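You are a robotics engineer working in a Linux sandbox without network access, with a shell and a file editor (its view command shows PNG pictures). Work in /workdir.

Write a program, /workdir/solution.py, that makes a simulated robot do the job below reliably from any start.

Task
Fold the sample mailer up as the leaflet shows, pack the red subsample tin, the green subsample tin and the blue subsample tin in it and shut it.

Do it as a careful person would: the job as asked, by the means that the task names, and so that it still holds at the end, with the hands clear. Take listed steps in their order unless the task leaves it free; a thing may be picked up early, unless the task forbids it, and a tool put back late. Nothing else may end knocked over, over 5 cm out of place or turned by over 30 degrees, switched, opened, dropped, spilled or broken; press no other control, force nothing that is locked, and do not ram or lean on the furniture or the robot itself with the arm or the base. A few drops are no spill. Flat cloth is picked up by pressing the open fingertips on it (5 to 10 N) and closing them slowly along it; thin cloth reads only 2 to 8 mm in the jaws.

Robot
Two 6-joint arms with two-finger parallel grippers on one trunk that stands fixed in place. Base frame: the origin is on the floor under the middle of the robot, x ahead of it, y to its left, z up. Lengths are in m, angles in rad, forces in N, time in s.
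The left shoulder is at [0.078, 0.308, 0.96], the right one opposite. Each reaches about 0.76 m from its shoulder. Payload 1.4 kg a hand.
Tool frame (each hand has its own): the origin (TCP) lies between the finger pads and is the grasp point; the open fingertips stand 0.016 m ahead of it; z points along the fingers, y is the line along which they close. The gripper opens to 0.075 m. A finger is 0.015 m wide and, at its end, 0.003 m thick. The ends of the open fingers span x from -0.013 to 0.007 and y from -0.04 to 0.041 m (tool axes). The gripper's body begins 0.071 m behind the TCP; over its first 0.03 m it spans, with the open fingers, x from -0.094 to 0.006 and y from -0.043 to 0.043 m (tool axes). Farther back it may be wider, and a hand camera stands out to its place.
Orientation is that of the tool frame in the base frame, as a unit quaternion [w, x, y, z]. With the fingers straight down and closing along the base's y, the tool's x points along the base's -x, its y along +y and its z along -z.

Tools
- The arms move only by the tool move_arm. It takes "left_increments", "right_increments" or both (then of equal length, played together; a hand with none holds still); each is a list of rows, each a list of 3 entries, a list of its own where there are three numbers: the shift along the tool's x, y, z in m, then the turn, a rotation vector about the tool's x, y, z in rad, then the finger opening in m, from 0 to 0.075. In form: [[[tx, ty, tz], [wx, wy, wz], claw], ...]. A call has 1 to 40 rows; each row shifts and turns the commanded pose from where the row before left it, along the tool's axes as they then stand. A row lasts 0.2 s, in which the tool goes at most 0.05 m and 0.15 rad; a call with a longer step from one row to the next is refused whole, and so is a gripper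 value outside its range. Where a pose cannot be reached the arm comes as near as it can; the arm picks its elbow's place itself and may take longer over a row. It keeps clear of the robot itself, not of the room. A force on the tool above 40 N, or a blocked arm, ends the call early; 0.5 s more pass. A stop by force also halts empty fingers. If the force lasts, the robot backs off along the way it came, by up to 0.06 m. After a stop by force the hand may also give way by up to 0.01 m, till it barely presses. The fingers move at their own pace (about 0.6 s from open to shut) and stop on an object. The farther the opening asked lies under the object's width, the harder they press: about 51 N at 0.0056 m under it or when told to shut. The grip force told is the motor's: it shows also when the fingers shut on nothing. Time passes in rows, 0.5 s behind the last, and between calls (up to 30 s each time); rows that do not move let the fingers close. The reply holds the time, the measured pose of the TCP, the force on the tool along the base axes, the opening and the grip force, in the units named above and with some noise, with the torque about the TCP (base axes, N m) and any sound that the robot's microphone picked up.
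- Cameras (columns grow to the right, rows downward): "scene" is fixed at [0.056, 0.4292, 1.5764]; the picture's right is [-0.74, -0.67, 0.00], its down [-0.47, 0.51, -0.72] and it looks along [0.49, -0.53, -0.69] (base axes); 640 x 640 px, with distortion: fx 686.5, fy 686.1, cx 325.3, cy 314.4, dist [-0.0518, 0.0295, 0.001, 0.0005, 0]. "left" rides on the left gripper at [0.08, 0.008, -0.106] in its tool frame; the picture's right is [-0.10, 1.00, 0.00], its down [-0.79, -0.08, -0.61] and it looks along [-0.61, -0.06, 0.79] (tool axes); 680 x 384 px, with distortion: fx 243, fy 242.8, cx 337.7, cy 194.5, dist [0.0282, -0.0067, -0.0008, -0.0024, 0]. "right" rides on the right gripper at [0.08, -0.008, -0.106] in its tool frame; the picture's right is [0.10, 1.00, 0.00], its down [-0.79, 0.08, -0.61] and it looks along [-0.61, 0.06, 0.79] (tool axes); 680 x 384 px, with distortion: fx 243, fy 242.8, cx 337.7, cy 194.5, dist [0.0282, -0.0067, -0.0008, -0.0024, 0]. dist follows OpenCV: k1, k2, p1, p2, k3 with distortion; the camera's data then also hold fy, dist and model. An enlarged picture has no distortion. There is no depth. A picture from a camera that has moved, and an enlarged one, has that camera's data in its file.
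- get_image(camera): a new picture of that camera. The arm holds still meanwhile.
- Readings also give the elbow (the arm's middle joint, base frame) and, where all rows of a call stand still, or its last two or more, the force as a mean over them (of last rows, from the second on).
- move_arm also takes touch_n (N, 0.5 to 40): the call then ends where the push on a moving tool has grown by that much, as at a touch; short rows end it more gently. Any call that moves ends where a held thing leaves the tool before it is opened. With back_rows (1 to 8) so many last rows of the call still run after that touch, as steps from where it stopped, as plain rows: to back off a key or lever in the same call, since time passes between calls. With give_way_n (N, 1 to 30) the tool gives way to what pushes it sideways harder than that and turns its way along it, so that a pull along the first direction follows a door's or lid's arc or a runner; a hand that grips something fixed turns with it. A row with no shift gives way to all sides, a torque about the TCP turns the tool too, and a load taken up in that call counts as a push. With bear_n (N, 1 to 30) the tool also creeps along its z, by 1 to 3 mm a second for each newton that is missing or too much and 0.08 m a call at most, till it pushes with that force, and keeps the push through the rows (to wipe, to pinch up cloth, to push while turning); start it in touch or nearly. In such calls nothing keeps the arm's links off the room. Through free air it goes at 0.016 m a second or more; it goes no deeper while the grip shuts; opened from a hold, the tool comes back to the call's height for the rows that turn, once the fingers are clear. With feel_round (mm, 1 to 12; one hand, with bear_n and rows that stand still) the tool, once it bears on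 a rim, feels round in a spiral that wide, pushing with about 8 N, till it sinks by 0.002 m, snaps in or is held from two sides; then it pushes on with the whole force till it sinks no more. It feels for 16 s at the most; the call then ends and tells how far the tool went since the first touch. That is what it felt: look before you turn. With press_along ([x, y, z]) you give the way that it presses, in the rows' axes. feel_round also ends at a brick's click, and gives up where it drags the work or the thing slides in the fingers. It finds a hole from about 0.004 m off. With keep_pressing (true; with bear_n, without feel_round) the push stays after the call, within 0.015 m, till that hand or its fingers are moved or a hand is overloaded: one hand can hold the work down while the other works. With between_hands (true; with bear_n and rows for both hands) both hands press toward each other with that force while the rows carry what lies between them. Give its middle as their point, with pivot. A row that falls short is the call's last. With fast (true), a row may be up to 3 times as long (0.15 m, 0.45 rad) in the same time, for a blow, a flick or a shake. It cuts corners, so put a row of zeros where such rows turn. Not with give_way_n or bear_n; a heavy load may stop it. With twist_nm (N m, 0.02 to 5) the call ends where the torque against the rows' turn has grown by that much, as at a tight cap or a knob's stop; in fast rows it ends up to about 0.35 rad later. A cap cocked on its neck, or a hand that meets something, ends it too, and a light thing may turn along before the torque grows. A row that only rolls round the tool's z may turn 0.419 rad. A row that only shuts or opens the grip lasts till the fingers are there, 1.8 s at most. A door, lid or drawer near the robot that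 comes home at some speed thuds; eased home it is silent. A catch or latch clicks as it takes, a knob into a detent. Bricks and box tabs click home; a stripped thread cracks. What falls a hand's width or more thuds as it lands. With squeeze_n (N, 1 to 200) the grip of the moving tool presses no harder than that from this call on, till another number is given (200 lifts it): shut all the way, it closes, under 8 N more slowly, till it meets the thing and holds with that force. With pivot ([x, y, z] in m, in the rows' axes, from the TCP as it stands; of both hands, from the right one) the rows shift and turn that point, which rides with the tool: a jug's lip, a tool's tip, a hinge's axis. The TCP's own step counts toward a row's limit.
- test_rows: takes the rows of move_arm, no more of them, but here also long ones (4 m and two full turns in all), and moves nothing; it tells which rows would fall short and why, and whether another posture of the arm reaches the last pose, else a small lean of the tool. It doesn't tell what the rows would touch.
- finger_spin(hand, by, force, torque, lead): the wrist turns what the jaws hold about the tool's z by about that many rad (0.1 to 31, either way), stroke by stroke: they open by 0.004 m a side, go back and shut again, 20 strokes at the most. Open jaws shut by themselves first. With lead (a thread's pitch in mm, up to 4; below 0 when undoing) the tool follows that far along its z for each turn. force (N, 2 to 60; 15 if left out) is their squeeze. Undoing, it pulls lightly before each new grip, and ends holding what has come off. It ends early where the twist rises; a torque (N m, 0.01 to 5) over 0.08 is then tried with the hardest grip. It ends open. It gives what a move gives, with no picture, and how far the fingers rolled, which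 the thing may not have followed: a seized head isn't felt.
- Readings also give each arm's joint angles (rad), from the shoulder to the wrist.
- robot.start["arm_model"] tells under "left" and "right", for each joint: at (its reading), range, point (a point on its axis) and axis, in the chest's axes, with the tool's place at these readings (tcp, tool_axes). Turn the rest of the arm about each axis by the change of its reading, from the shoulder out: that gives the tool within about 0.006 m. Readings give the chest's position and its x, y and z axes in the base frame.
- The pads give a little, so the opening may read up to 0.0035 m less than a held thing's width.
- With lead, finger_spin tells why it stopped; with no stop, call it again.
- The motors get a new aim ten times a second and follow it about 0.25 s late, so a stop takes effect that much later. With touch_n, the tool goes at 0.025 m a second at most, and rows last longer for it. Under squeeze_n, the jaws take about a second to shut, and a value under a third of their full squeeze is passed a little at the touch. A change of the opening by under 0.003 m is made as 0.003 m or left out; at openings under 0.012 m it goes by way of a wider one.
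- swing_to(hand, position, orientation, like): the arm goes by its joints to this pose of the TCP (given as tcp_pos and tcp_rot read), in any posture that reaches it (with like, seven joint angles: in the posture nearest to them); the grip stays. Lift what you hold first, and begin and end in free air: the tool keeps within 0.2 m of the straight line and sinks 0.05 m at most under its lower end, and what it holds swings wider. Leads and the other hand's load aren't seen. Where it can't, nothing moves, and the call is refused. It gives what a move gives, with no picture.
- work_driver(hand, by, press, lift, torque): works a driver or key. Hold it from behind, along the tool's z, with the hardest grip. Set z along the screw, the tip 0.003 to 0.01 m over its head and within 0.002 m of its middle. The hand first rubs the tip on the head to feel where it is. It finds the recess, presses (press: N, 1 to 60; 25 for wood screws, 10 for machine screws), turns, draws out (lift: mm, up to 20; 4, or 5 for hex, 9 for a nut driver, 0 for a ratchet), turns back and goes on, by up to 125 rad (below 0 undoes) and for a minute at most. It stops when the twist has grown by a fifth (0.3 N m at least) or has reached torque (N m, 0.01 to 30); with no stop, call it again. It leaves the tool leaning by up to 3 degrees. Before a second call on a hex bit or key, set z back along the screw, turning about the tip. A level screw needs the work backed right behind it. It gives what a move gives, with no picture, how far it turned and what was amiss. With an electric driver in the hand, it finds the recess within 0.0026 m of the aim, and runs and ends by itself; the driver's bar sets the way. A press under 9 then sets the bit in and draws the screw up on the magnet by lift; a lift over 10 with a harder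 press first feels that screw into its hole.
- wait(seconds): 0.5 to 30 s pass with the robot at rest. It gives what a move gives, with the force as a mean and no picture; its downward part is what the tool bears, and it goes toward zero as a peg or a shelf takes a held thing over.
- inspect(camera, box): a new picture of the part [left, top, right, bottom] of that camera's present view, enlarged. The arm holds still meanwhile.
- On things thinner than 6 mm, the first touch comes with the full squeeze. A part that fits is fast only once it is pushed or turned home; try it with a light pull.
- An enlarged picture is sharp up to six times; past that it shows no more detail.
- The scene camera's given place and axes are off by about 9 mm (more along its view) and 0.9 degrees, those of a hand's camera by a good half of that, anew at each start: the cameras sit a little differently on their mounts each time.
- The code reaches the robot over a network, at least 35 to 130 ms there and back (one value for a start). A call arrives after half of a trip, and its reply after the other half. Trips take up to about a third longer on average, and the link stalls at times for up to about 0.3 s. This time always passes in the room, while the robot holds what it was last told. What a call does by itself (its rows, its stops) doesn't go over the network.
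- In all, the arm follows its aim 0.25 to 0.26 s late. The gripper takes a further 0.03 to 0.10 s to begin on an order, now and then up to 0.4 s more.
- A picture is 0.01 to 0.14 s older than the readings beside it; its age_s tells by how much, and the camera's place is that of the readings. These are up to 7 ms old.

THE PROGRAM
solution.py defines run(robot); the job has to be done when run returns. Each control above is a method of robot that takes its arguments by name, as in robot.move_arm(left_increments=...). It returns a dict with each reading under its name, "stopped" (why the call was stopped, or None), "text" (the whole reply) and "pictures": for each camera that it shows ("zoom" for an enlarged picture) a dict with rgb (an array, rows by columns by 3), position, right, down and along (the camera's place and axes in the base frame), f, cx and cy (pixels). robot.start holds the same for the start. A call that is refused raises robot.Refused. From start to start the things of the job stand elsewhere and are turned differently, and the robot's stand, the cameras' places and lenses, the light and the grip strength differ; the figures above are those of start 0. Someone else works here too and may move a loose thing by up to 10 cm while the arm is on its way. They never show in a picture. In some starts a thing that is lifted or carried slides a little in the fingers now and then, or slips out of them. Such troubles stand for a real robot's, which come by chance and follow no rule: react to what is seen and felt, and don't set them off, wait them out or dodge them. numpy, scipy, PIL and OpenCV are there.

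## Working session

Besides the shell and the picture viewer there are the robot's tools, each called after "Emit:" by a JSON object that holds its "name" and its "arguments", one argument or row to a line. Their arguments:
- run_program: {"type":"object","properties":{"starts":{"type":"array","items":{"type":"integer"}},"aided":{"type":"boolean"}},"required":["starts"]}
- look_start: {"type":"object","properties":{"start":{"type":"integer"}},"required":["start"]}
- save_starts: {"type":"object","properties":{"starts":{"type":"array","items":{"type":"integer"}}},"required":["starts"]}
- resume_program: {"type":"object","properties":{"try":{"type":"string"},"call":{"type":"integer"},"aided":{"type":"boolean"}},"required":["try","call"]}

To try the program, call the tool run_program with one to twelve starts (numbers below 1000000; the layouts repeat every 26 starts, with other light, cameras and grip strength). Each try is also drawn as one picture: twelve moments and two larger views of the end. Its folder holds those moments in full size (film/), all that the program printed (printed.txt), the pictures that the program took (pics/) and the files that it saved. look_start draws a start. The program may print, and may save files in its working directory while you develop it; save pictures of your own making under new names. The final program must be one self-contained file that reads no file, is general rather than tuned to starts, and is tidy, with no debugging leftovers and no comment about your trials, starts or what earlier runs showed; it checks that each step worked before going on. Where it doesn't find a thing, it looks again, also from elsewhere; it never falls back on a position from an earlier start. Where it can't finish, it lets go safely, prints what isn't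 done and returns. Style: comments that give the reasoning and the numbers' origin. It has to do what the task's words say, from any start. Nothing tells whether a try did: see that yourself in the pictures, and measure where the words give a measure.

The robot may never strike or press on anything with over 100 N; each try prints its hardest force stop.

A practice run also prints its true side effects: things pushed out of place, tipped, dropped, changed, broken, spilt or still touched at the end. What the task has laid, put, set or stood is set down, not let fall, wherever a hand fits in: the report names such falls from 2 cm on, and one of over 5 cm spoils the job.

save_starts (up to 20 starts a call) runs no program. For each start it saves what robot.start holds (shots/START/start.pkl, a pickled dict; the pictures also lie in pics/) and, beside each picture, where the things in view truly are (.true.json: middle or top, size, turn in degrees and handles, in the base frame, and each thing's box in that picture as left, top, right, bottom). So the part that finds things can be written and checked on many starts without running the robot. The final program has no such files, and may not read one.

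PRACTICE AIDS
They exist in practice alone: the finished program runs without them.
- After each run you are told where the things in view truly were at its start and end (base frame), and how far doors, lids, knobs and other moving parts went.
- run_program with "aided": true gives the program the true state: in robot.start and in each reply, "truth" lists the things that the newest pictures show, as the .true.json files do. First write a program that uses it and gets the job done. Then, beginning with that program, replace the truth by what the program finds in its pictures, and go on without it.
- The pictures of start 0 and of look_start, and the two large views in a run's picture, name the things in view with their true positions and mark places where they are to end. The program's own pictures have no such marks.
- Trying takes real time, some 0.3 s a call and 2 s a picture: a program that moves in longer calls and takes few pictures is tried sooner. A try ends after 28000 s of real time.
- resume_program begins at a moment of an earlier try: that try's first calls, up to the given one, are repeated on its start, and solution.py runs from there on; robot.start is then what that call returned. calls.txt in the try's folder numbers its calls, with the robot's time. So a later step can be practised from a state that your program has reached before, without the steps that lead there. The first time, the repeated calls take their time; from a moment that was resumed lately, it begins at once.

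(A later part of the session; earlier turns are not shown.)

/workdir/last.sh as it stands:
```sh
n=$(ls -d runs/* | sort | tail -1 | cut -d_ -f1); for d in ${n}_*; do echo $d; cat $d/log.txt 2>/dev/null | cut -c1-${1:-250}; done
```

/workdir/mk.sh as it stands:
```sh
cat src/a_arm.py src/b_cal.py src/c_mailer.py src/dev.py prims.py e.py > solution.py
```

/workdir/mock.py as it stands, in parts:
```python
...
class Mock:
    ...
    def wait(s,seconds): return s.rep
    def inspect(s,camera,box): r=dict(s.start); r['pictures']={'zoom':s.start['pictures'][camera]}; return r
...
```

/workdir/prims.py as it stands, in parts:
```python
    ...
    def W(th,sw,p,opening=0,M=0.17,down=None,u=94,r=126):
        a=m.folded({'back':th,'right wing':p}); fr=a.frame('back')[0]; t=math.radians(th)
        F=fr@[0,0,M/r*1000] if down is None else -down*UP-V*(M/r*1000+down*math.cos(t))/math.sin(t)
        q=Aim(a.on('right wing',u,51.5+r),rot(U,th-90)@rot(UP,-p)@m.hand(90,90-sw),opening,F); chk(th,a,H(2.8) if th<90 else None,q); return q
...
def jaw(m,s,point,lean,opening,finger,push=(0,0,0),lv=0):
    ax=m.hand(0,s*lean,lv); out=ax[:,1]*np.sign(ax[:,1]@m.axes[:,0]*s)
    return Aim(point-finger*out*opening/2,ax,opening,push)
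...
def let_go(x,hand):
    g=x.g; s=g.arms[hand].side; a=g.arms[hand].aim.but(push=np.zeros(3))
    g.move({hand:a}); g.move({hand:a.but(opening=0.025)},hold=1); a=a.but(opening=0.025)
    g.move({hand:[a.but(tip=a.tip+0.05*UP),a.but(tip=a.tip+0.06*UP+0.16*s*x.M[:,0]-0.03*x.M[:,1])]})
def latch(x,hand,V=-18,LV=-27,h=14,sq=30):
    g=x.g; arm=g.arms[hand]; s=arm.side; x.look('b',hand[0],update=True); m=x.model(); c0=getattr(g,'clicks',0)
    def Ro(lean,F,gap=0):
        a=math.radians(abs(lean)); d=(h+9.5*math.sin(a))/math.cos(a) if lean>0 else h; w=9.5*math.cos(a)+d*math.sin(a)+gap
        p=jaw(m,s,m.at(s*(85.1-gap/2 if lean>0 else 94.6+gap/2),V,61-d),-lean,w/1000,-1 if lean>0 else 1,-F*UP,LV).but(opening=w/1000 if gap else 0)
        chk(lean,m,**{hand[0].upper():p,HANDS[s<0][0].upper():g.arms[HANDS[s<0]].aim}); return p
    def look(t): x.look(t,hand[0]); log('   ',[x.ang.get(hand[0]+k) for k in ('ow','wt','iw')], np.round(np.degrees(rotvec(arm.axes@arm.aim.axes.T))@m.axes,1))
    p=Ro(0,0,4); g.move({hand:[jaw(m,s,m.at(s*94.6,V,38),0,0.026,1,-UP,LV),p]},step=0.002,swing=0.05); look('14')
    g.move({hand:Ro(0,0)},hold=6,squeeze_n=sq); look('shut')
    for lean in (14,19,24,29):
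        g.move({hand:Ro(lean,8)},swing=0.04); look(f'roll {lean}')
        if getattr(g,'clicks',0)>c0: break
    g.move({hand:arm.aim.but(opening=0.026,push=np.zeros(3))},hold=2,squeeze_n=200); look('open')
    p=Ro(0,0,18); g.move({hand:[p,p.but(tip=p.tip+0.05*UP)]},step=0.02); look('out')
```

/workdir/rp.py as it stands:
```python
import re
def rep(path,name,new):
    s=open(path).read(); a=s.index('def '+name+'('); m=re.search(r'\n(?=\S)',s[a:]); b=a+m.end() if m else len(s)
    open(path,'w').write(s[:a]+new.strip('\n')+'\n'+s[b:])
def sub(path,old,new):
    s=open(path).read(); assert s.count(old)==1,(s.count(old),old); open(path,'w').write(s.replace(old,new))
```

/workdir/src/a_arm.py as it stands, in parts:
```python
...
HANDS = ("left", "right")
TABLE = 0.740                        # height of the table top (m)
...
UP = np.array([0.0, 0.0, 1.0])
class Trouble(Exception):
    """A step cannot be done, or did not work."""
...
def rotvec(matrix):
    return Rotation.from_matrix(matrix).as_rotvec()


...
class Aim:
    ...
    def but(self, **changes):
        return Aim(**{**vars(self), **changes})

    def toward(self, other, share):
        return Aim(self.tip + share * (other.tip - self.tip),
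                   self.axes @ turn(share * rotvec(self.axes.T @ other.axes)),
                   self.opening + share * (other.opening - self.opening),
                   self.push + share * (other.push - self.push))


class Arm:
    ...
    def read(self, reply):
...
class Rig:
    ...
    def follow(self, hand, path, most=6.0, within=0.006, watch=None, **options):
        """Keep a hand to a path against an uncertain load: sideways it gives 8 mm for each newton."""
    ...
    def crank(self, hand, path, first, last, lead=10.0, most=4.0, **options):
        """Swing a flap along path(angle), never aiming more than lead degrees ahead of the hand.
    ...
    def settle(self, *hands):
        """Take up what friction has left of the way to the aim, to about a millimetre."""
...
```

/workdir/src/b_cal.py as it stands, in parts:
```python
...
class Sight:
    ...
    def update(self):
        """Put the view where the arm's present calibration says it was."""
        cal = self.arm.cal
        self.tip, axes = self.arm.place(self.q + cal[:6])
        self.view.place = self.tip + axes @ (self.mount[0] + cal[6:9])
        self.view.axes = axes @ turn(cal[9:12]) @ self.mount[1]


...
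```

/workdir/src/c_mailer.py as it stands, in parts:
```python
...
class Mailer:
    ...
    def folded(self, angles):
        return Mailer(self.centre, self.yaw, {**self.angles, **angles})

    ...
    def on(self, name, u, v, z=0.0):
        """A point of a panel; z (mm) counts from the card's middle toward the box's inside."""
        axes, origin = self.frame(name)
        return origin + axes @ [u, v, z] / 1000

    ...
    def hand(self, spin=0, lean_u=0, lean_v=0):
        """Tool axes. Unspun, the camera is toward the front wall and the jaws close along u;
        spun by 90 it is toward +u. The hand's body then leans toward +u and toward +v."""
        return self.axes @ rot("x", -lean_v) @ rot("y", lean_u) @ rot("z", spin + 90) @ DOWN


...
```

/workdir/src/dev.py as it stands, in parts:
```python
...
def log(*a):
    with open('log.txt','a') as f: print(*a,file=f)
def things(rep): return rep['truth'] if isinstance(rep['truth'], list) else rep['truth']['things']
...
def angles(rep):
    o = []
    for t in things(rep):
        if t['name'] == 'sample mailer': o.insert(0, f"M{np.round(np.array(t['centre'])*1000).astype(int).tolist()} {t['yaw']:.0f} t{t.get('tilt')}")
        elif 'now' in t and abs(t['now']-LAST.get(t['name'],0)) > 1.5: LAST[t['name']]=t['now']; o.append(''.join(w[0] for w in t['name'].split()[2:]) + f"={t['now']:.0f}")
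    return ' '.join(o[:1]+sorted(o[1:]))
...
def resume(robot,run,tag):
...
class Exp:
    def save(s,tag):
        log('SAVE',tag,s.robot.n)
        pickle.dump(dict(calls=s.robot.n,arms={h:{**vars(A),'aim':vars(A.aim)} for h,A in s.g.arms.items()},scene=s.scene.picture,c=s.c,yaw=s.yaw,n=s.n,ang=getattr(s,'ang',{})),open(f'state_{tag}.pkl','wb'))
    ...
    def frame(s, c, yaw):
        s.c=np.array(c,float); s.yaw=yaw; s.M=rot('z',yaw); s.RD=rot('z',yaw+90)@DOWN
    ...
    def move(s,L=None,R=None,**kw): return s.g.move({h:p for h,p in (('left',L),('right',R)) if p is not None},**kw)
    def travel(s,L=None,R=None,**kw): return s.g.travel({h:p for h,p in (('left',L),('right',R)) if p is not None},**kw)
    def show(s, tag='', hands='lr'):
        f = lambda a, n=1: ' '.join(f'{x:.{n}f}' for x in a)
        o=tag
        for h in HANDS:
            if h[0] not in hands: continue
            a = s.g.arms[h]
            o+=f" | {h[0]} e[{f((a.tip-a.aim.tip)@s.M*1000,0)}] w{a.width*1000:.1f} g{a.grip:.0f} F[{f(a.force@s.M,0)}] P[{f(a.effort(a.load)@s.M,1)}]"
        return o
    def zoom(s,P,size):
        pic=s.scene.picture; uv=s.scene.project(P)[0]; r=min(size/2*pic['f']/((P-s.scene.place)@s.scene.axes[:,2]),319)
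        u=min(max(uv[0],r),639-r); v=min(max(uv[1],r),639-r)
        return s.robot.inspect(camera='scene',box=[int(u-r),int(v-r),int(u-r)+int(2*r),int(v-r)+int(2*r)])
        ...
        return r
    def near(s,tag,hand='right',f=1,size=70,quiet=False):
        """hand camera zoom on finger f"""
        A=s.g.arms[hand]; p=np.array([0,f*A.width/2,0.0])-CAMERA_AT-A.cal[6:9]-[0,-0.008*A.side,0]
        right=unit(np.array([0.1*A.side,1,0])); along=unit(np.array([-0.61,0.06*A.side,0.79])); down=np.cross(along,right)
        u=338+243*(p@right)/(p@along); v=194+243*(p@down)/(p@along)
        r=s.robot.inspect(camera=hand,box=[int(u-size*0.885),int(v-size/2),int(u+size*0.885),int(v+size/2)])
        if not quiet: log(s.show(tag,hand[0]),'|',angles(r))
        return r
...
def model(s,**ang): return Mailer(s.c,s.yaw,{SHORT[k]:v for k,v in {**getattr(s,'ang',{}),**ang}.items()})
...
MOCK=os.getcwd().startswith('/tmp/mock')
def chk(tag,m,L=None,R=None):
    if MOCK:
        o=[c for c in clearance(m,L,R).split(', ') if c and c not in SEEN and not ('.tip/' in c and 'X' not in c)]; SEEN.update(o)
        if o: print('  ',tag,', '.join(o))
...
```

```bash
cd /workdir && for n in 064 065 066 067 068; do echo == $n; cut -c1-170 runs/${n}_*/log.txt | grep -v "^  [0-9]" | grep -v "bw~" | sed 's/| M\[[^]]*\] -[0-9]* t[0-9]*//' ; done; grep -h "wt=" runs/04[0-3]*/log.txt | cut -c1-220 | head
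```

```text
== 064
b | l e[2 -2 -1] w2.6 g54 F[-1 -0 20] P[0.0 -0.0 -18.0] | r e[-14 2 -2] w0.0 g2 F[1 -2 4] P[0.0 -0.0 -5.0]  bw=85 fw=88 lbe=-32 rbe=89 rfe=89 riw
2 | l e[2 -2 -1] w2.6 g54 F[1 0 21] P[0.0 -0.0 -18.0] | r e[3 -1 -0] w0.0 g2 F[2 -4 1] P[2.0 0.0 -0.0]  riw=96 rwt=74

3.5 | l e[2 -2 -1] w2.6 g54 F[1 -0 19] P[0.0 -0.0 -18.0] | r e[-1 -1 4] w0.0 g3 F[-6 -2 6] P[3.5 -0.0 -0.0] 

5 | l e[2 -2 -1] w2.6 g54 F[2 1 19] P[0.0 -0.0 -18.0] | r e[-3 1 7] w0.0 g2 F[-7 -2 8] P[5.0 0.0 -0.0] 

7 | l e[2 -2 -1] w2.6 g54 F[1 0 19] P[0.0 -0.0 -18.0] | r e[-5 1 6] w0.0 g1 F[-13 -0 6] P[7.0 0.0 0.0] 

9 | l e[2 -2 -1] w2.6 g54 F[1 0 20] P[0.0 -0.0 -18.0] | r e[-6 1 6] w0.0 g2 F[-15 2 0] P[8.9 -0.0 -0.0]  riw=95 rwt=75

11 | l e[2 -2 -1] w2.6 g54 F[2 -1 20] P[0.0 -0.0 -18.0] | r e[-6 1 6] w0.0 g2 F[-14 1 1] P[8.9 0.0 0.0] 

rel | l e[3 -1 -1] w2.6 g54 F[1 -0 20] P[0.0 -0.0 -18.0] | r e[-3 4 9] w0.0 g2 F[-0 -1 -3] P[0.0 0.0 0.0]  rbe=82 rfe=85 riw=55 row=50 rwt=42
== 065
b | l e[2 -2 -1] w2.6 g54 F[-1 0 20] P[0.0 -0.0 -18.0] | r e[4 7 2] w40.0 g0 F[-2 -8 -0] P[0.0 0.0 0.0]  bw=92 fw=88 lbe=-32 liw=13 rbe=78 rlw=-3
28 | r e[1 3 0] w36.1 g0 F[4 6 -3] P[-1.9 1.5 0.4]  rfe=82 riw=29 row=26 rwt=10
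92 | r e[1 2 -0] w36.0 g0 F[4 -5 3] P[-3.0 0.0 -1.4]  rbe=90 rfe=90 row=90
62 | r e[1 3 -1] w36.0 g0 F[4 -3 3] P[-3.7 1.3 -1.5]  bw=84 riw=38 rwt=33
upright | r e[-10 -2 -2] w0.0 g41 F[4 -5 2] P[-1.4 -0.0 -2.9]  rwt=38
open | r e[-5 -4 -1] w46.1 g1 F[-3 4 1] P[-1.4 0.0 -2.9]  rbe=87 rfe=88 riw=26 row=75 rwt=26
SAVE g 192
138 | r e[26 -3 -4] w38.7 g2 F[2 1 6] P[-1.2 2.1 -3.0]  rbe=74 rfe=79 row=24 rwt=97
SAVE h 197
shut | r e[24 -0 -3] w33.9 g8 F[1 1 8] P[0.0 0.0 -4.0]  rbe=77 rfe=68 riw=20 row=1 rwt=116
down | r e[23 1 5] w33.9 g8 F[4 -1 21] P[-0.0 0.0 -12.0]  rfe=70 riw=16 rwt=121
25 | r e[23 1 4] w32.8 g24 F[3 1 21] P[0.0 0.0 -12.0]  riw=4 rwt=132
SAVE i 206
== 066
b | l e[2 -2 -1] w2.6 g54 F[-1 0 20] P[0.0 -0.0 -18.0] | r e[4 7 2] w40.0 g0 F[-2 -8 -0] P[0.0 0.0 0.0]  bw=92 fw=88 lbe=-32 liw=13 rbe=78 rlw=-3
28 | r e[-1 2 1] w36.1 g0 F[5 5 -1] P[-2.5 0.4 0.8]  rfe=82 riw=29 row=27 rwt=10
92 | r e[1 3 1] w36.0 g0 F[4 -5 3] P[-2.9 0.4 -0.5]  rbe=90 rfe=90 row=90
62 | r e[-3 3 2] w35.9 g0 F[4 -0 5] P[-3.9 -0.6 -1.8]  riw=39 rwt=30
upright | r e[-3 -1 -0] w0.0 g42 F[3 -4 1] P[-1.8 0.9 -1.2]  riw=42 row=88 rwt=35
open | r e[-4 1 3] w44.3 g0 F[-4 4 1] P[-0.9 0.6 -1.3]  riw=40 rwt=33
SAVE g 201
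138 | r e[-0 3 0] w34.3 g1 F[-2 -1 3] P[1.8 -2.9 -2.9]  bw=84 riw=69 row=86 rwt=69
SAVE h 214
shut | r e[-2 -1 -5] w16.1 g12 F[3 -3 4] P[-0.0 -0.0 -4.0]  riw=94 row=90 rwt=76
down | r e[-2 -0 -3] w15.0 g7 F[-0 2 12] P[-0.0 -0.0 -12.0]  riw=102 rwt=72
25 | r e[0 -1 -10] w8.8 g25 F[-0 3 12] P[-0.0 -0.0 -12.0]  riw=110 rwt=70
SAVE i 223
== 067
b | l e[1 -2 -1] w2.6 g54 F[1 -1 20] P[0.0 -0.0 -18.0] | r e[-0 3 0] w34.3 g1 F[-2 -1 3] P[1.8 -2.9 -2.9]  bw=84 fw=88 rbe=89 rfe=89 riw=69 rlw=-
shut | r e[-0 3 2] w13.3 g9 F[3 -2 1] P[0.0 0.0 -1.0]  riw=98 row=90 rwt=74
20 | r e[1 3 4] w8.8 g36 F[3 -3 4] P[0.0 0.0 -1.0]  riw=111 rwt=69
13 | r e[1 3 4] w8.7 g36 F[3 -4 5] P[-0.0 -0.0 -1.0] 
down14 | r e[1 4 12] w8.7 g34 F[1 -2 26] P[-0.0 0.0 -14.0] 
down22 | r e[2 2 16] w8.8 g36 F[4 -4 38] P[-0.0 -0.0 -22.0]  riw=109 rwt=71
SAVE i 225
easy | r e[-1 2 -1] w8.8 g36 F[-1 -2 -7] P[0.0 0.0 0.0]  riw=106 rwt=74
14 | r e[-3 2 1] w14.0 g1 F[-2 -2 -4] P[0.0 0.0 0.0]  riw=104 rwt=67
30 | r e[-3 2 2] w30.2 g1 F[-1 -1 -3] P[0.0 0.0 0.0]  riw=93 row=88 rwt=60
== 068
b | l e[1 -2 -1] w2.6 g54 F[0 -1 20] P[0.0 -0.0 -18.0] | r e[-4 1 3] w44.3 g0 F[-4 4 1] P[-0.9 0.6 -1.3]  fw=88 rbe=89 rfe=89 riw=40 rlw=-3 row=8
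100 | r e[3 -0 -1] w44.5 g1 F[-2 0 4] P[0.7 0.6 -0.5]  bw=84 riw=57 row=82 rwt=55
36 | r e[2 9 2] w33.8 g3 F[-0 2 5] P[-2.0 -0.0 -5.0]  riw=60 row=90 rwt=61
28 | r e[1 3 -5] w27.4 g2 F[-1 2 6] P[-2.5 -0.0 -8.0]  riw=68 row=88 rwt=80
STOPPED stopped in row 2 (right hand): the held thing left the tool; the commanded pose is now the measured one
24 | r e[0 0 0] w23.1 g3 F[-0 -0 1] P[-2.4 -0.2 -11.0]  riw=65 rwt=93
dwelt | r e[0 0 0] w23.1 g3 F[-0 -0 1] P[-2.4 -0.2 -11.0] 
SAVE h 213
10 | r e[1 -6 -9] w22.2 g1 F[2 -2 3] P[-1.5 0.0 -8.0]  riw=68
shut | r e[-4 -8 -5] w21.3 g9 F[4 -4 5] P[-0.0 0.0 -5.0] 
14 | r e[-4 -8 -3] w21.1 g14 F[2 -4 6] P[0.0 0.0 -3.0]  riw=71
25 | r e[-4 -8 -3] w20.2 g22 F[2 -2 5] P[0.0 0.0 -3.0]  riw=76 row=90 rwt=88
SAVE i 221
easy | r e[6 -1 -0] w8.8 g26 F[-1 4 -0] P[0.0 0.0 0.0]  riw=110 rwt=70
14 | r e[4 -0 -0] w14.2 g2 F[-1 4 -0] P[0.0 0.0 0.0]  riw=100 rwt=73
30 | r e[4 -0 -0] w30.2 g0 F[-1 3 -2] P[0.0 0.0 0.0] 
crack | l e[-1 -2 -5] w58.4 g11 F[-7 -4 17] P[-0.0 -0.0 -18.0] | r e[1 2 2] w66.2 g7 F[7 -5 19] P[0.0 0.0 -18.0] | M[427, -42, 742] -97 t0 liw=19 lwt=7 riw=15 rwt=13
crack | l e[-2 -2 -4] w52.4 g8 F[-7 -6 12] P[-0.0 -0.0 -11.0] | M[427, -39, 742] -97 t0 liw=38 lwt=3
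crack | r e[2 2 0] w52.3 g15 F[6 -5 13] P[0.0 -0.0 -11.0] | M[428, -39, 742] -97 t0 riw=38 rwt=4
```

```bash
cd /workdir && cat mont.py; ls runs/075_start15/pics | head -50 | tr '\n' ' '; grep -n "" runs/075_start15/calls.txt | sed -n '280,308p' | cut -c1-150
```

```text
import sys,glob
from PIL import Image, ImageDraw
d=sorted(glob.glob('runs/*'))[-1]
pat=sys.argv[1] if len(sys.argv)>1 else '*zoom'
cols=int(sys.argv[2]) if len(sys.argv)>2 else 4
sz=int(sys.argv[3]) if len(sys.argv)>3 else 480
sl=eval('slice('+sys.argv[4]+')') if len(sys.argv)>4 else slice(None)
if len(sys.argv)>5: d=glob.glob('runs/'+sys.argv[5]+'*')[0]
f=sorted(sum([glob.glob(f'{d}/pics/{p}.png') for p in pat.split(',')],[]),key=lambda p:int(p.split('/')[-1].split('_')[0]))
f=[p for p in f if not p.split('/')[-1].startswith('000_')][sl]
ims=[Image.open(p) for p in f]
ims=[i.resize((sz,sz*i.size[1]//i.size[0]),Image.LANCZOS).point(lambda v:int(255*(v/255)**0.75)) for i in ims]
h=max(i.size[1] for i in ims)
W=Image.new('RGB',(cols*sz,h*((len(f)+cols-1)//cols)))
for i,(p,im) in enumerate(zip(f,ims)):
    ImageDraw.Draw(im).text((4,4),p.split('/')[-1],fill=(255,255,0))
    W.paste(im,((i%cols)*sz,(i//cols)*h))
W.save('v/m.png'); print(d,len(f))
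269_zoom.json 269_zoom.png 275_zoom.json 275_zoom.png 282_zoom.json 282_zoom.png 293_zoom.json 293_zoom.png 295_zoom.json 295_zoom.png 303_zoom.json 303_zoom.png 305_zoom.json 305_zoom.png 317_zoom.json 317_zoom.png 319_zoom.json 319_zoom.png 330_zoom.json 330_zoom.png 336_zoom.json 336_zoom.png 339_zoom.json 339_zoom.png 352_zoom.json 352_zoom.png 354_zoom.json 354_zoom.png 364_zoom.json 364_zoom.png 365_zoom.json 365_zoom.png 366_zoom.json 366_zoom.png 368_zoom.json 368_zoom.png 371_zoom.json 371_zoom.png 373_zoom.json 373_zoom.png 375_zoom.json 375_zoom.png 377_zoom.json 377_zoom.png 379_zoom.json 379_zoom.png 381_zoom.json 381_zoom.png 383_zoom.json 383_zoom.png 280:280 418.4 s move_arm
281:281 419.2 s move_arm
282:282 419.3 s inspect
283:283 420.5 s move_arm
284:284 421.8 s move_arm
285:285 423.5 s move_arm
286:286 424.7 s move_arm
287:287 425.7 s move_arm
288:288 425.8 s inspect
289:289 426.8 s move_arm
290:290 427.7 s move_arm
291:291 427.8 s inspect
292:292 429.0 s move_arm
293:293 433.6 s wait
294:294 434.8 s move_arm
295:295 435.6 s move_arm
296:296 436.4 s move_arm
297:297 437.7 s move_arm
298:298 438.5 s move_arm
299:299 439.3 s move_arm
300:300 440.6 s move_arm
301:301 441.4 s move_arm
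302:302 442.3 s move_arm
303:303 442.4 s inspect
304:304 445.2 s move_arm
305:305 445.3 s inspect
306:306 446.4 s move_arm
307:307 447.4 s move_arm
308:308 448.4 s move_arm
```

```bash
cd /workdir && python3 mont.py '330_zoom,336_zoom,339_zoom,352_zoom,354_zoom,364_zoom' 3 480
```

```text
runs/075_start15 6
```

View /workdir/v/m.png

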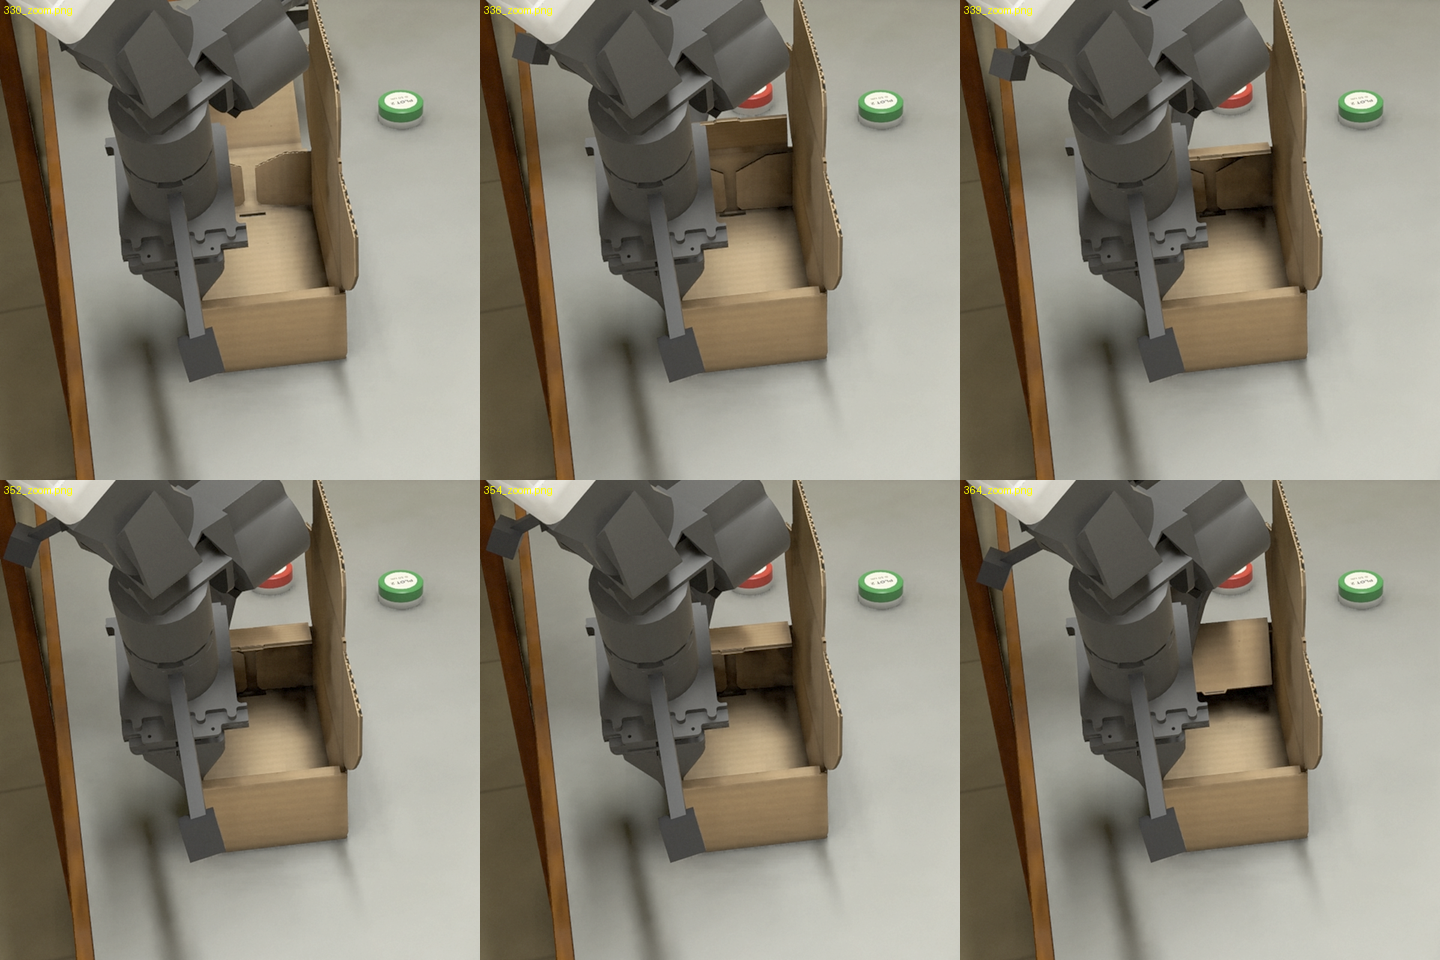

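```bash
cd /workdir && cat > /tmp/n.py <<'E'
def side(x,hand,V=-18,LV=-27,skip=False):
    g=x.g; s=g.arms[hand].side; other=HANDS[s<0]; m=x.model(); U=m.axes[:,0]*s; I=hand+' inner'; O=hand+' outer'; W=0.048
    def S(o,t,i): return m.folded({O:o,hand+' top':t,I:i})
    def ck(tag,a,p): chk(tag,a,**{hand[0].upper():p,other[0].upper():g.arms[other].aim}); return p
    def look(tag): x.look2(tag,hand)
    i0=m.angles[I]+m.angles[hand+' top']
    def A(o,k=1):
        a=S(o,np.interp(o,(0,25),(0,10)),np.interp(o,(0,4,25),(i0,i0+10,26))); fr=a.frame(I)[0]; lv=np.interp(o,(30,80),(0,LV-8))
        e=a.on(I,s*213.7,V,-1.4); d=min(0.012,(e[2]-TABLE-0.003)/math.cos(math.radians(48)))
        F=k*fr@[-s*np.interp(o,(10,25,45),(0.8,0.5,0)),0,1.5]
        p=jaw(m,s,e+d*m.hand(0,s*48)[:,2],48,W,1,F); q=jaw(m,s,a.on(I,s*np.interp(o,(28,45),(188,178)),V,-1.4),48,W,1,F,lv)
        return ck(o,a,p.toward(q,np.interp(o,(10,28),(0,1))))
    def B(b,w,finger,lean,F=3.6,down=0):
        t=np.interp(b,(36,75,105,140),(10,42,62,80)); a=S(np.interp(b,(70,110),(92,88)),t,b-t)
        return ck(f'B{b}',a,jaw(m,s,a.on(I,s*(158+np.interp(b,(36,66,138),(19,25,34))),V,-1.4)+0.002*UP,lean,w,finger,a.frame(I)[0]@[s*np.interp(b,(36,50,110,138),(1,2,2,1.2)),0,F]-down*UP,np.interp(lean,(10,48),(LV,LV-8))))
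    if not skip:
        p=A(0,0); out=p.but(tip=p.tip+0.022*U)
        g.travel({hand:out.but(tip=out.tip+0.04*UP)}); g.move({hand:out.but(tip=out.tip+0.005*UP)}); g.settle(hand); g.move({hand:[out,p]},step=0.006)
        g.crank(hand,A,0,28,lead=7,most=2); x.look('28',hand[0])
        if not MOCK and x.ang.get(hand[0]+'ow',0)<12: raise Trouble('outer')
        g.crank(hand,A,28,92,lead=14,most=2); look('92')
        if not MOCK and x.ang.get(hand[0]+'ow',0)<70: raise Trouble('outer')
        g.crank(hand,lambda b:B(b,W,1,44),36,66,lead=18,most=3); look('66')
        g.move({hand:B(66,0,1,44)},leaning=True,step=0.004,hold=1)
        x.robot.wait(seconds=4)
        g.follow(hand,[B(68,0,1,l) for l in (30,17,5)],swing=0.1,most=2,within=0.004); look('upright')
        g.move({hand:B(70,0.042,-1,5)},step=0.002,leaning=True); look('open')
        if not MOCK and x.ang.get(hand[0]+'ow',0)<80: raise Trouble('outer')
        x.save('g'+hand[0])
    g.crank(hand,lambda b:B(b,np.interp(b,(100,140),(0.044,0.038)),-1,np.interp(b,(70,90,110,140),(5,18,18,6)),np.interp(b,(100,130),(3.4,2.2))),70,138,lead=20,most=3); look('138')
    if not MOCK and x.ang.get(hand[0]+'ow',0)<80: raise Trouble('outer')
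    x.save('h'+hand[0])
E
python3 - <<'E'
from rp import *
rep('prims.py','side',open('/tmp/n.py').read())
sub('prims.py','''    def look(t): x.look(t,hand[0]); log('   ',[x.ang.get(hand[0]+k) for k in ('ow','wt','iw')], np.round(np.degrees(rotvec(arm.axes@arm.aim.axes.T))@m.axes,1))''','''    def look(t): x.look2(t,hand)''')
sub('prims.py','''    g.move({hand:arm.aim.but(opening=0.026,push=np.zeros(3))},hold=2,squeeze_n=200); look('open')''','''    else:
        if not MOCK: raise Trouble('click')
    g.move({hand:arm.aim.but(opening=0.026,push=np.zeros(3))},hold=2,squeeze_n=200)''')
sub('prims.py',"for lean in (14,19,24,29):","for lean in (14,19,24):")
sub('src/dev.py',"    def near(s,tag","""    def look2(s,tag,hand):
        h=hand[0]; r=s.zoom(s.W(0,0,40),0.36); q=s.robot.inspect(camera=hand,box=[120,0,560,383]); a={}
        for rep in (r,q):
            if not MOCK: a.update({''.join(w[0] for w in t['name'].split()[2:]):t['now'] for t in things(rep) if 'now' in t})
        s.ang.update(a); log(s.show(tag,h),'|',' '.join(f"{a.get(h+k,float('nan')):.0f}" for k in ('ow','wt','iw')),angles(r).split(' t')[0])
    def near(s,tag""")
E
cat > e.py <<'E'
def run(robot):
    x=resume(robot,'075','l'); side(x,'left'); latch(x,'left'); x.save('m'); let_go(x,'right'); x.look('done',update=True); x.save('n')
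E
sh mk.sh && python3 mock.py 15 | grep -v "tip/left inner"
```

```text
   104.0 L.body/left wing 6
   B74.0 L.body/left wing 5
   B76.0 L.body/left wing 4
   B80.0 L.body/left wing 3
   B82.0 L.body/left wing 2
   B106.0 L.tip/left front ear X8
   B108.0 L.tip/left front ear X10
   B112.0 L.tip/left front ear X12
   B116.0 L.tip/left front ear X13
   B122.0 L.tip/left front ear X15
   B126.0 L.tip/left front ear X16
   B132.0 L.tip/left front ear X18
   0 L.tip/left front ear X6
   14 LR body 21
   19 L.body/lid 5, LR wrist 6
   24 L.body/lid 3, LR body 1
15 ok 37 52
```

Emit:
{"name": "resume_program", "arguments": {
  "try": "075_start15",
  "call": 272,
  "aided": true
}}

```text
start 15: the program crashed; ended at 424 s after 16 calls; force stops 0; side effects: mailer front is still touched; picture: runs/076_start15/film.png
truly, at the start (base frame, m): sample mailer middle [0.427, -0.042, 0.741], turned -97.0 degrees; subsample tin middle [0.498, 0.216, 0.749], turned -120.0 degrees; sample mailer inside top [0.431, -0.042, 0.743], turned -97.0 degrees; subsample tin middle [0.609, 0.157, 0.749], turned -179.0 degrees; subsample tin middle [0.563, -0.313, 0.749], turned -100.0 degrees; sample mailer left front ear middle [0.361, 0.079, 0.741], turned to -0.0 degrees (shut 90.0, open 0.0); sample mailer left inner wall middle [0.448, 0.144, 0.741], turned to -0.0 degrees (shut 90.0, open 0.0); sample mailer left wall top middle [0.445, 0.112, 0.741], turned to -0.0 degrees (shut 90.0, open 0.0); sample mailer left outer wall middle [0.441, 0.08, 0.741], turned to -0.0 degrees (shut 90.0, open 0.0); sample mailer right front ear middle [0.336, -0.144, 0.741], turned to -0.0 degrees (shut 90.0, open 0.0); sample mailer front wall middle [0.347, -0.032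, 0.741], turned to 0.0 degrees (shut 90.0, open 0.0); sample mailer right outer wall middle [0.413, -0.163, 0.741], turned to -0.0 degrees (shut 90.0, open 0.0); sample mailer left back ear middle [0.518, 0.061, 0.741], turned to 0.0 degrees (shut 90.0, open 0.0); sample mailer right wall top middle [0.409, -0.195, 0.741], turned to -0.0 degrees (shut 90.0, open 0.0); sample mailer right inner wall middle [0.406, -0.227, 0.741], turned to -0.0 degrees (shut 90.0, open 0.0); sample mailer right back ear middle [0.493, -0.162, 0.741], turned to 0.0 degrees (shut 90.0, open 0.0)
truly, at the end (base frame, m): sample mailer middle [0.437, -0.045, 0.742], turned -96.0 degrees; subsample tin middle [0.498, 0.216, 0.749], turned -120.0 degrees; sample mailer inside top [0.441, -0.046, 0.743], turned -96.0 degrees; subsample tin middle [0.609, 0.157, 0.749], turned -179.0 degrees; subsample tin middle [0.563, -0.313, 0.749], turned -100.0 degrees; sample mailer right wall top middle [0.427, -0.135, 0.8], turned to 83.8 degrees (shut 90.0, open 0.0); sample mailer right inner wall middle [0.427, -0.131, 0.772], turned to 95.4 degrees (shut 90.0, open 0.0); sample mailer right outer wall middle [0.427, -0.138, 0.771], turned to 89.5 degrees (shut 90.0, open 0.0); sample mailer front wall middle [0.385, -0.04, 0.77], turned to 88.9 degrees (shut 90.0, open 0.0); sample mailer left front ear middle [0.417, 0.052, 0.77], turned to 77.4 degrees (shut 90.0, open 0.0); sample mailer right back ear middle [0.456, -0.138, 0.769], turned to 89.4 degrees (shut 90.0, open 0.0); sample mailer left lid wing middle [0.5, 0.051, 0.85], turned to 0.4 degrees (shut 90.0, open 0.0); sample mailer left back ear middle [0.476, 0.045, 0.769], turned to 79.1 degrees (shut 90.0, open 0.0); sample mailer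 left outer wall middle [0.45, 0.076, 0.744], turned to 5.6 degrees (shut 90.0, open 0.0); sample mailer lid middle [0.489, -0.051, 0.85], turned to 0.3 degrees (shut 90.0, open 0.0); sample mailer right lid wing middle [0.479, -0.154, 0.85], turned to -3.5 degrees (shut 90.0, open 0.0)
truly, parts that move: sample mailer left front ear turns from 90 (shut) to 0 (open) degrees: -0 at the start, -0 to 132.4 on the way, 77.4 at the end; sample mailer left inner wall turns from 90 (shut) to 0 (open) degrees: -0 at the start, -0 to 46.1 on the way, 19.7 at the end; sample mailer left wall top turns from 90 (shut) to 0 (open) degrees: -0 at the start, -0.7 to 46.8 on the way, 22.7 at the end; sample mailer left outer wall turns from 90 (shut) to 0 (open) degrees: -0 at the start, -0 to 22.9 on the way, 5.6 at the end; sample mailer right front ear turns from 90 (shut) to 0 (open) degrees: -0 at the start, -0 to 89.4 on the way, 89.4 at the end; sample mailer front wall turns from 90 (shut) to 0 (open) degrees: 0 at the start, 0 to 89.4 on the way, 88.9 at the end; sample mailer right outer wall turns from 90 (shut) to 0 (open) degrees: -0 at the start, -0 to 89.5 on the way, 89.5 at the end; sample mailer left back ear turns from 90 (shut) to 0 (open) degrees: 0 at the start, -32 to 135.6 on the way, 79.1 at the end
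Traceback (most recent call last):
  File "solution.py", line 1026, in run
    x=resume(robot,'075','l'); side(x,'left'); latch(x,'left'); x.save('m'); let_go(x,'right'); x.look('done',update=True); x.save('n')
                               ~~~~^^^^^^^^^^
  File "solution.py", line 985, in side
    if not MOCK and x.ang.get(hand[0]+'ow',0)<70: raise Trouble('outer')
                                                  ^^^^^^^^^^^^^^^^^^^^^^
<run_path>.Trouble: outer
```

```bash
cd /workdir && sh last.sh 200
```

```text
runs/076_start15
28 | l e[-1 -0 -1] w48.0 g1 F[-3 7 -2] P[1.1 1.9 0.5] | M[437, -45, 742] -96 t0 fw=89 lbe=79 lfe=78 liw=39 low=19 lwt=15 rbe=89 rfe=89 riw=95 row=90 rwt=84
   bw~90
92 | l e[0 -5 -3] w47.8 g0 F[1 6 -3] P[-0.8 0.1 -1.0] | 6 nan nan M[437, -45, 742] -96
```

```bash
cd /workdir && python3 - <<'E'
from rp import *
s=open('prims.py').read()
a=s.index("    def A(o,k=1):\n        a=S(o,np.interp(o,(0,25),(0,10))"); b=s.index("    def B(b,w,finger,lean,F=3.6")
s=s[:a]+'''    def A(o,k=1,r=39):
        a=S(o,np.interp(o,(0,25),(0,8)),np.interp(o,(0,4,25),(i0,i0+10,25))); fr=a.frame(I)[0]; lv=np.interp(o,(30,80),(0,LV-8))
        e=a.on(I,s*213.7,V,-1.4); d=min(0.012,(e[2]-TABLE-0.003)/math.cos(math.radians(48)))
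        F=k*fr@[-s*np.interp(o,(8,25),(0.8,-0.3)),0,1.3]
        p=jaw(m,s,e+d*m.hand(0,s*48)[:,2],48,W,1,F); q=jaw(m,s,a.on(I,s*(158+r),V,-1.4),48,W,1,F,lv)
        return ck(o,a,p.toward(q,np.interp(o,(10,28),(0,1))))
'''+s[b:]
s=s.replace('''        g.crank(hand,lambda b:B(b,W,1,44),36,66''','''        g.move({hand:[A(78,0.5),A(64,0.2),A(62,0.1,19)]},step=0.008); look('62'); g.crank(hand,lambda o:A(o,1.3,19),62,92,lead=16,most=2); look('92')
        g.crank(hand,lambda b:B(b,W,1,44),36,66''')
open('prims.py','w').write(s)
E
sh mk.sh && python3 mock.py 15 | tail -1
```

```text
15 ok 41 59
```

Emit:
{"name": "resume_program", "arguments": {
  "try": "075_start15",
  "call": 272,
  "aided": true
}}

```text
start 15: the program crashed; ended at 471 s after 69 calls; force stops 0; side effects: mailer front is still touched; mailer left inner is still touched; picture: runs/077_start15/film.png
truly, at the start (base frame, m): sample mailer middle [0.427, -0.042, 0.741], turned -97.0 degrees; subsample tin middle [0.498, 0.216, 0.749], turned -120.0 degrees; sample mailer inside top [0.431, -0.042, 0.743], turned -97.0 degrees; subsample tin middle [0.609, 0.157, 0.749], turned -179.0 degrees; subsample tin middle [0.563, -0.313, 0.749], turned -100.0 degrees; sample mailer left front ear middle [0.361, 0.079, 0.741], turned to -0.0 degrees (shut 90.0, open 0.0); sample mailer left inner wall middle [0.448, 0.144, 0.741], turned to -0.0 degrees (shut 90.0, open 0.0); sample mailer left wall top middle [0.445, 0.112, 0.741], turned to -0.0 degrees (shut 90.0, open 0.0); sample mailer left outer wall middle [0.441, 0.08, 0.741], turned to -0.0 degrees (shut 90.0, open 0.0); sample mailer right front ear middle [0.336, -0.144, 0.741], turned to -0.0 degrees (shut 90.0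, open 0.0); sample mailer front wall middle [0.347, -0.032, 0.741], turned to 0.0 degrees (shut 90.0, open 0.0); sample mailer right outer wall middle [0.413, -0.163, 0.741], turned to -0.0 degrees (shut 90.0, open 0.0); sample mailer left back ear middle [0.518, 0.061, 0.741], turned to 0.0 degrees (shut 90.0, open 0.0); sample mailer right wall top middle [0.409, -0.195, 0.741], turned to -0.0 degrees (shut 90.0, open 0.0); sample mailer right inner wall middle [0.406, -0.227, 0.741], turned to -0.0 degrees (shut 90.0, open 0.0); sample mailer right back ear middle [0.493, -0.162, 0.741], turned to 0.0 degrees (shut 90.0, open 0.0)
truly, at the end (base frame, m): sample mailer middle [0.438, -0.045, 0.741], turned -96.0 degrees; subsample tin middle [0.498, 0.216, 0.749], turned -120.0 degrees; sample mailer inside top [0.442, -0.046, 0.743], turned -96.0 degrees; subsample tin middle [0.609, 0.157, 0.749], turned -179.0 degrees; subsample tin middle [0.563, -0.313, 0.749], turned -100.0 degrees; sample mailer left wall top middle [0.448, 0.044, 0.799], turned to 99.1 degrees (shut 90.0, open 0.0); sample mailer left inner wall middle [0.445, 0.016, 0.784], turned to 21.0 degrees (shut 90.0, open 0.0); sample mailer right front ear middle [0.399, -0.132, 0.769], turned to 89.4 degrees (shut 90.0, open 0.0); sample mailer left outer wall middle [0.448, 0.047, 0.771], turned to 90.3 degrees (shut 90.0, open 0.0); sample mailer left front ear middle [0.418, 0.047, 0.769], turned to 89.8 degrees (shut 90.0, open 0.0); sample mailer right wall top middle [0.428, -0.135, 0.8], turned to 83.8 degrees (shut 90.0, open 0.0); sample mailer right inner wall middle [0.429, -0.131, 0.772], turned to 95.5 degrees (shut 90.0, open 0.0); sample mailer right outer wall middle [0.428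, -0.138, 0.771], turned to 89.5 degrees (shut 90.0, open 0.0); sample mailer left back ear middle [0.477, 0.041, 0.77], turned to 89.8 degrees (shut 90.0, open 0.0); sample mailer front wall middle [0.386, -0.04, 0.77], turned to 88.9 degrees (shut 90.0, open 0.0); sample mailer left lid wing middle [0.502, 0.051, 0.85], turned to 0.3 degrees (shut 90.0, open 0.0)
truly, parts that move: sample mailer left front ear turns from 90 (shut) to 0 (open) degrees: -0 at the start, -0 to 90.1 on the way, 89.8 at the end; sample mailer left inner wall turns from 90 (shut) to 0 (open) degrees: -0 at the start, -0 to 36.4 on the way, 21 at the end; sample mailer left wall top turns from 90 (shut) to 0 (open) degrees: -0 at the start, -0.7 to 99.2 on the way, 99.1 at the end; sample mailer left outer wall turns from 90 (shut) to 0 (open) degrees: -0 at the start, -0 to 90.5 on the way, 90.3 at the end; sample mailer right front ear turns from 90 (shut) to 0 (open) degrees: -0 at the start, -0 to 89.4 on the way, 89.4 at the end; sample mailer front wall turns from 90 (shut) to 0 (open) degrees: 0 at the start, 0 to 89.4 on the way, 88.9 at the end; sample mailer right outer wall turns from 90 (shut) to 0 (open) degrees: -0 at the start, -0 to 89.5 on the way, 89.5 at the end; sample mailer left back ear turns from 90 (shut) to 0 (open) degrees: 0 at the start, 0 to 90 on the way, 89.8 at the end
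Traceback (most recent call last):
  File "solution.py", line 1027, in run
    x=resume(robot,'075','l'); side(x,'left'); latch(x,'left'); x.save('m'); let_go(x,'right'); x.look('done',update=True); x.save('n')
                                               ~~~~~^^^^^^^^^^
  File "solution.py", line 1023, in latch
    if not MOCK: raise Trouble('click')
                 ^^^^^^^^^^^^^^^^^^^^^^
<run_path>.Trouble: click
```

```bash
cd /workdir && sh last.sh 200
```

```text
runs/077_start15
28 | l e[-1 -1 1] w48.0 g0 F[-3 8 -3] P[0.4 1.9 1.0] | M[437, -45, 742] -96 t0 fw=89 lfe=78 liw=33 low=22 lwt=12 rbe=89 rfe=89 riw=95 row=90 rwt=84
   bw~90
92 | l e[2 -1 0] w47.8 g0 F[-4 -6 2] P[0.5 1.8 -0.5] | 90 9 28 M[437, -45, 742] -96
62 | l e[0 2 -1] w47.8 g0 F[1 -4 2] P[0.1 -0.0 0.0] | 64 3 18 M[437, -45, 742] -96
92 | l e[-0 -1 -1] w47.8 g0 F[-4 1 4] P[-0.2 -0.7 -0.1] | 90 8 24 M[437, -45, 742] -96
66 | l e[-1 -0 -1] w48.0 g1 F[-6 -5 4] P[1.9 1.1 -1.3] | 90 31 35 M[437, -45, 742] -96
upright | l e[13 -2 1] w0.0 g41 F[-4 -3 2] P[1.4 -1.0 -2.6] | 90 38 34 M[437, -45, 742] -96
open | l e[19 -3 2] w42.3 g1 F[4 6 1] P[1.3 -1.0 -2.8] | 90 40 34 M[437, -45, 742] -96
SAVE gl 316
138 | l e[9 -5 12] w42.1 g0 F[-4 -5 16] P[1.7 2.3 -5.3] | 90 46 34 M[438, -45, 741] -96
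SAVE hl 325
b | l e[9 -5 12] w42.1 g0 F[-4 -5 16] P[1.7 2.3 -5.3] | M[438, -45, 741] -96 t0
14 | l e[7 13 15] w12.6 g0 F[3 4 1] P[0.0 0.0 0.0] | 90 68 25 M[438, -45, 742] -96
shut | l e[7 13 16] w0.0 g0 F[3 3 2] P[0.0 0.0 0.0] | 88 66 21 M[438, -45, 741] -96
roll 14 | l e[13 13 12] w0.0 g1 F[-3 -2 11] P[0.0 0.0 -8.0] | 90 99 21 M[438, -45, 741] -96
KEY the left forearm leant on something, up to 7 N 
roll 19 | l e[14 14 12] w0.0 g0 F[-4 -3 11] P[-0.0 0.0 -8.0] | 90 99 21 M[438, -45, 741] -96
KEY the left forearm leant on something, up to 4 N 
roll 24 | l e[14 14 13] w0.0 g1 F[-4 -3 10] P[0.0 -0.0 -8.0] | 90 99 21 M[438, -45, 741] -96
```

```bash
cd /workdir && cat > /tmp/n.py <<'E'
def side(x,hand,V=-18,LV=-27,skip=False):
    g=x.g; s=g.arms[hand].side; other=HANDS[s<0]; m=x.model(); U=m.axes[:,0]*s; I=hand+' inner'; O=hand+' outer'; W=0.044
    def S(o,t,i): return m.folded({O:o,hand+' top':t,I:i})
    def ck(tag,a,p): chk(tag,a,**{hand[0].upper():p,other[0].upper():g.arms[other].aim}); return p
    def look(tag): x.look2(tag,hand)
    i0=m.angles[I]+m.angles[hand+' top']
    def A(o,k=1,r=39):
        a=S(o,np.interp(o,(0,25),(0,8*k)),np.interp(o,(0,4,25),(i0,i0+10,18+7*k))); fr=a.frame(I)[0]; lv=np.interp(o,(30,80),(0,LV-8))
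        e=a.on(I,s*213.7,V,-1.4); d=min(0.012,(e[2]-TABLE-0.003)/math.cos(math.radians(48)))
        F=k*fr@[-s*np.interp(o,(8,25),(0.8,-0.3)),0,1.2]
        p=jaw(m,s,e+d*m.hand(0,s*48)[:,2],48,W,1,F); q=jaw(m,s,a.on(I,s*(158+r),V,-1.4),48,W,1,F,lv)
        return ck(o,a,p.toward(q,np.interp(o,(10,28),(0,1))))
    def B(f,gap=0):
        k=(66,124,156,180,200,228); I_=lambda *v:np.interp(f,k,v)
        o=I_(47,92,92,91,90,88); t=I_(3,8,32,48,60,78); a=S(o,t,f-o-t); lean=I_(48,44,26,18,16,6)
        F=a.frame(I)[0]@[s*I_(0,0.3,1.2,1.2,1.2,1),0,I_(0,1.3,2.1,2.2,2.1,2)]
        return ck(f'B{f}',a,jaw(m,s,a.on(I,s*(158+I_(20,20,25,28,31,34)),V,-1.4-gap)+0.002*UP,lean,I_(44,44,46,48,46,38)/1000,-1,F,I_(-10,LV-8,LV-4,LV-2,LV-2,LV)))
    if not skip:
        p=A(0,0); out=p.but(tip=p.tip+0.022*U)
        g.travel({hand:out.but(tip=out.tip+0.04*UP)}); g.move({hand:out.but(tip=out.tip+0.005*UP)}); g.settle(hand); g.move({hand:[out,p]},step=0.006)
        g.crank(hand,A,0,28,lead=7,most=2); x.look('28',hand[0])
        if not MOCK and x.ang.get(hand[0]+'ow',0)<12: raise Trouble('outer')
        g.crank(hand,A,28,92,lead=14,most=2); look('92'); x.robot.wait(seconds=3)
        if not MOCK and x.ang.get(hand[0]+'ow',0)<70: raise Trouble('outer')
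        e=A(42,0); e=e.but(tip=e.tip-0.03*e.axes[:,2])
        g.move({hand:[A(75,0.5),A(58,0),A(42,0),e,B(66,22),B(66,6)]},step=0.015); look('free'); x.save('g'+hand[0])
    for a,b in ((66,124),(124,160),(160,195),(195,228)):
        g.crank(hand,B,a,b,lead=20,most=2.5); look(b)
        if not MOCK and x.ang.get(hand[0]+'ow',0)<75: raise Trouble('outer')
    x.save('h'+hand[0])
E
python3 - <<'E'
from rp import *
rep('prims.py','side',open('/tmp/n.py').read())
E
sh mk.sh && python3 mock.py 15 | grep -v "tip/left inner"
```

```text
   102.0 LR body 24
   104.0 LR body 22
   B68.0 L.fing/left inner 2
   B70.0 L.fing/left inner 3
   B72.0 L.fing/left inner 5
   B74.0 L.fing/left inner 6Traceback (most recent call last):
  File "/workdir/mock.py", line 36, in <module>
    try: G['run'](m); print(n,'ok',m.n,round(m.t))
         ~~~~~~~~^^^
  File "solution.py", line 1024, in run
    x=resume(robot,'075','l'); side(x,'left'); latch(x,'left'); x.save('m'); let_go(x,'right'); x.look('done',update=True); x.save('n')
                               ~~~~^^^^^^^^^^
  File "solution.py", line 991, in side
    g.crank(hand,B,a,b,lead=20,most=2.5); look(b)
                                          ~~~~^^^
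  File "solution.py", line 968, in look
    def look(tag): x.look2(tag,hand)
                   ~~~~~~~^^^^^^^^^^
  File "solution.py", line 781, in look2
    s.ang.update(a); log(s.show(tag,h),'|',' '.join(f"{a.get(h+k,float('nan')):.0f}" for k in ('ow','wt','iw')),angles(r).split(' t')[0])
                         ~~~~~~^^^^^^^
  File "solution.py", line 760, in show
    o+=f" | {h[0]} e[{f((a.tip-a.aim.tip)@s.M*1000,0)}] w{a.width*1000:.1f} g{a.grip:.0f} F[{f(a.force@s.M,0)}] P[{f(a.effort(a.load)@s.M,1)}]"
TypeError: unsupported operand type(s) for +=: 'int' and 'str'
```

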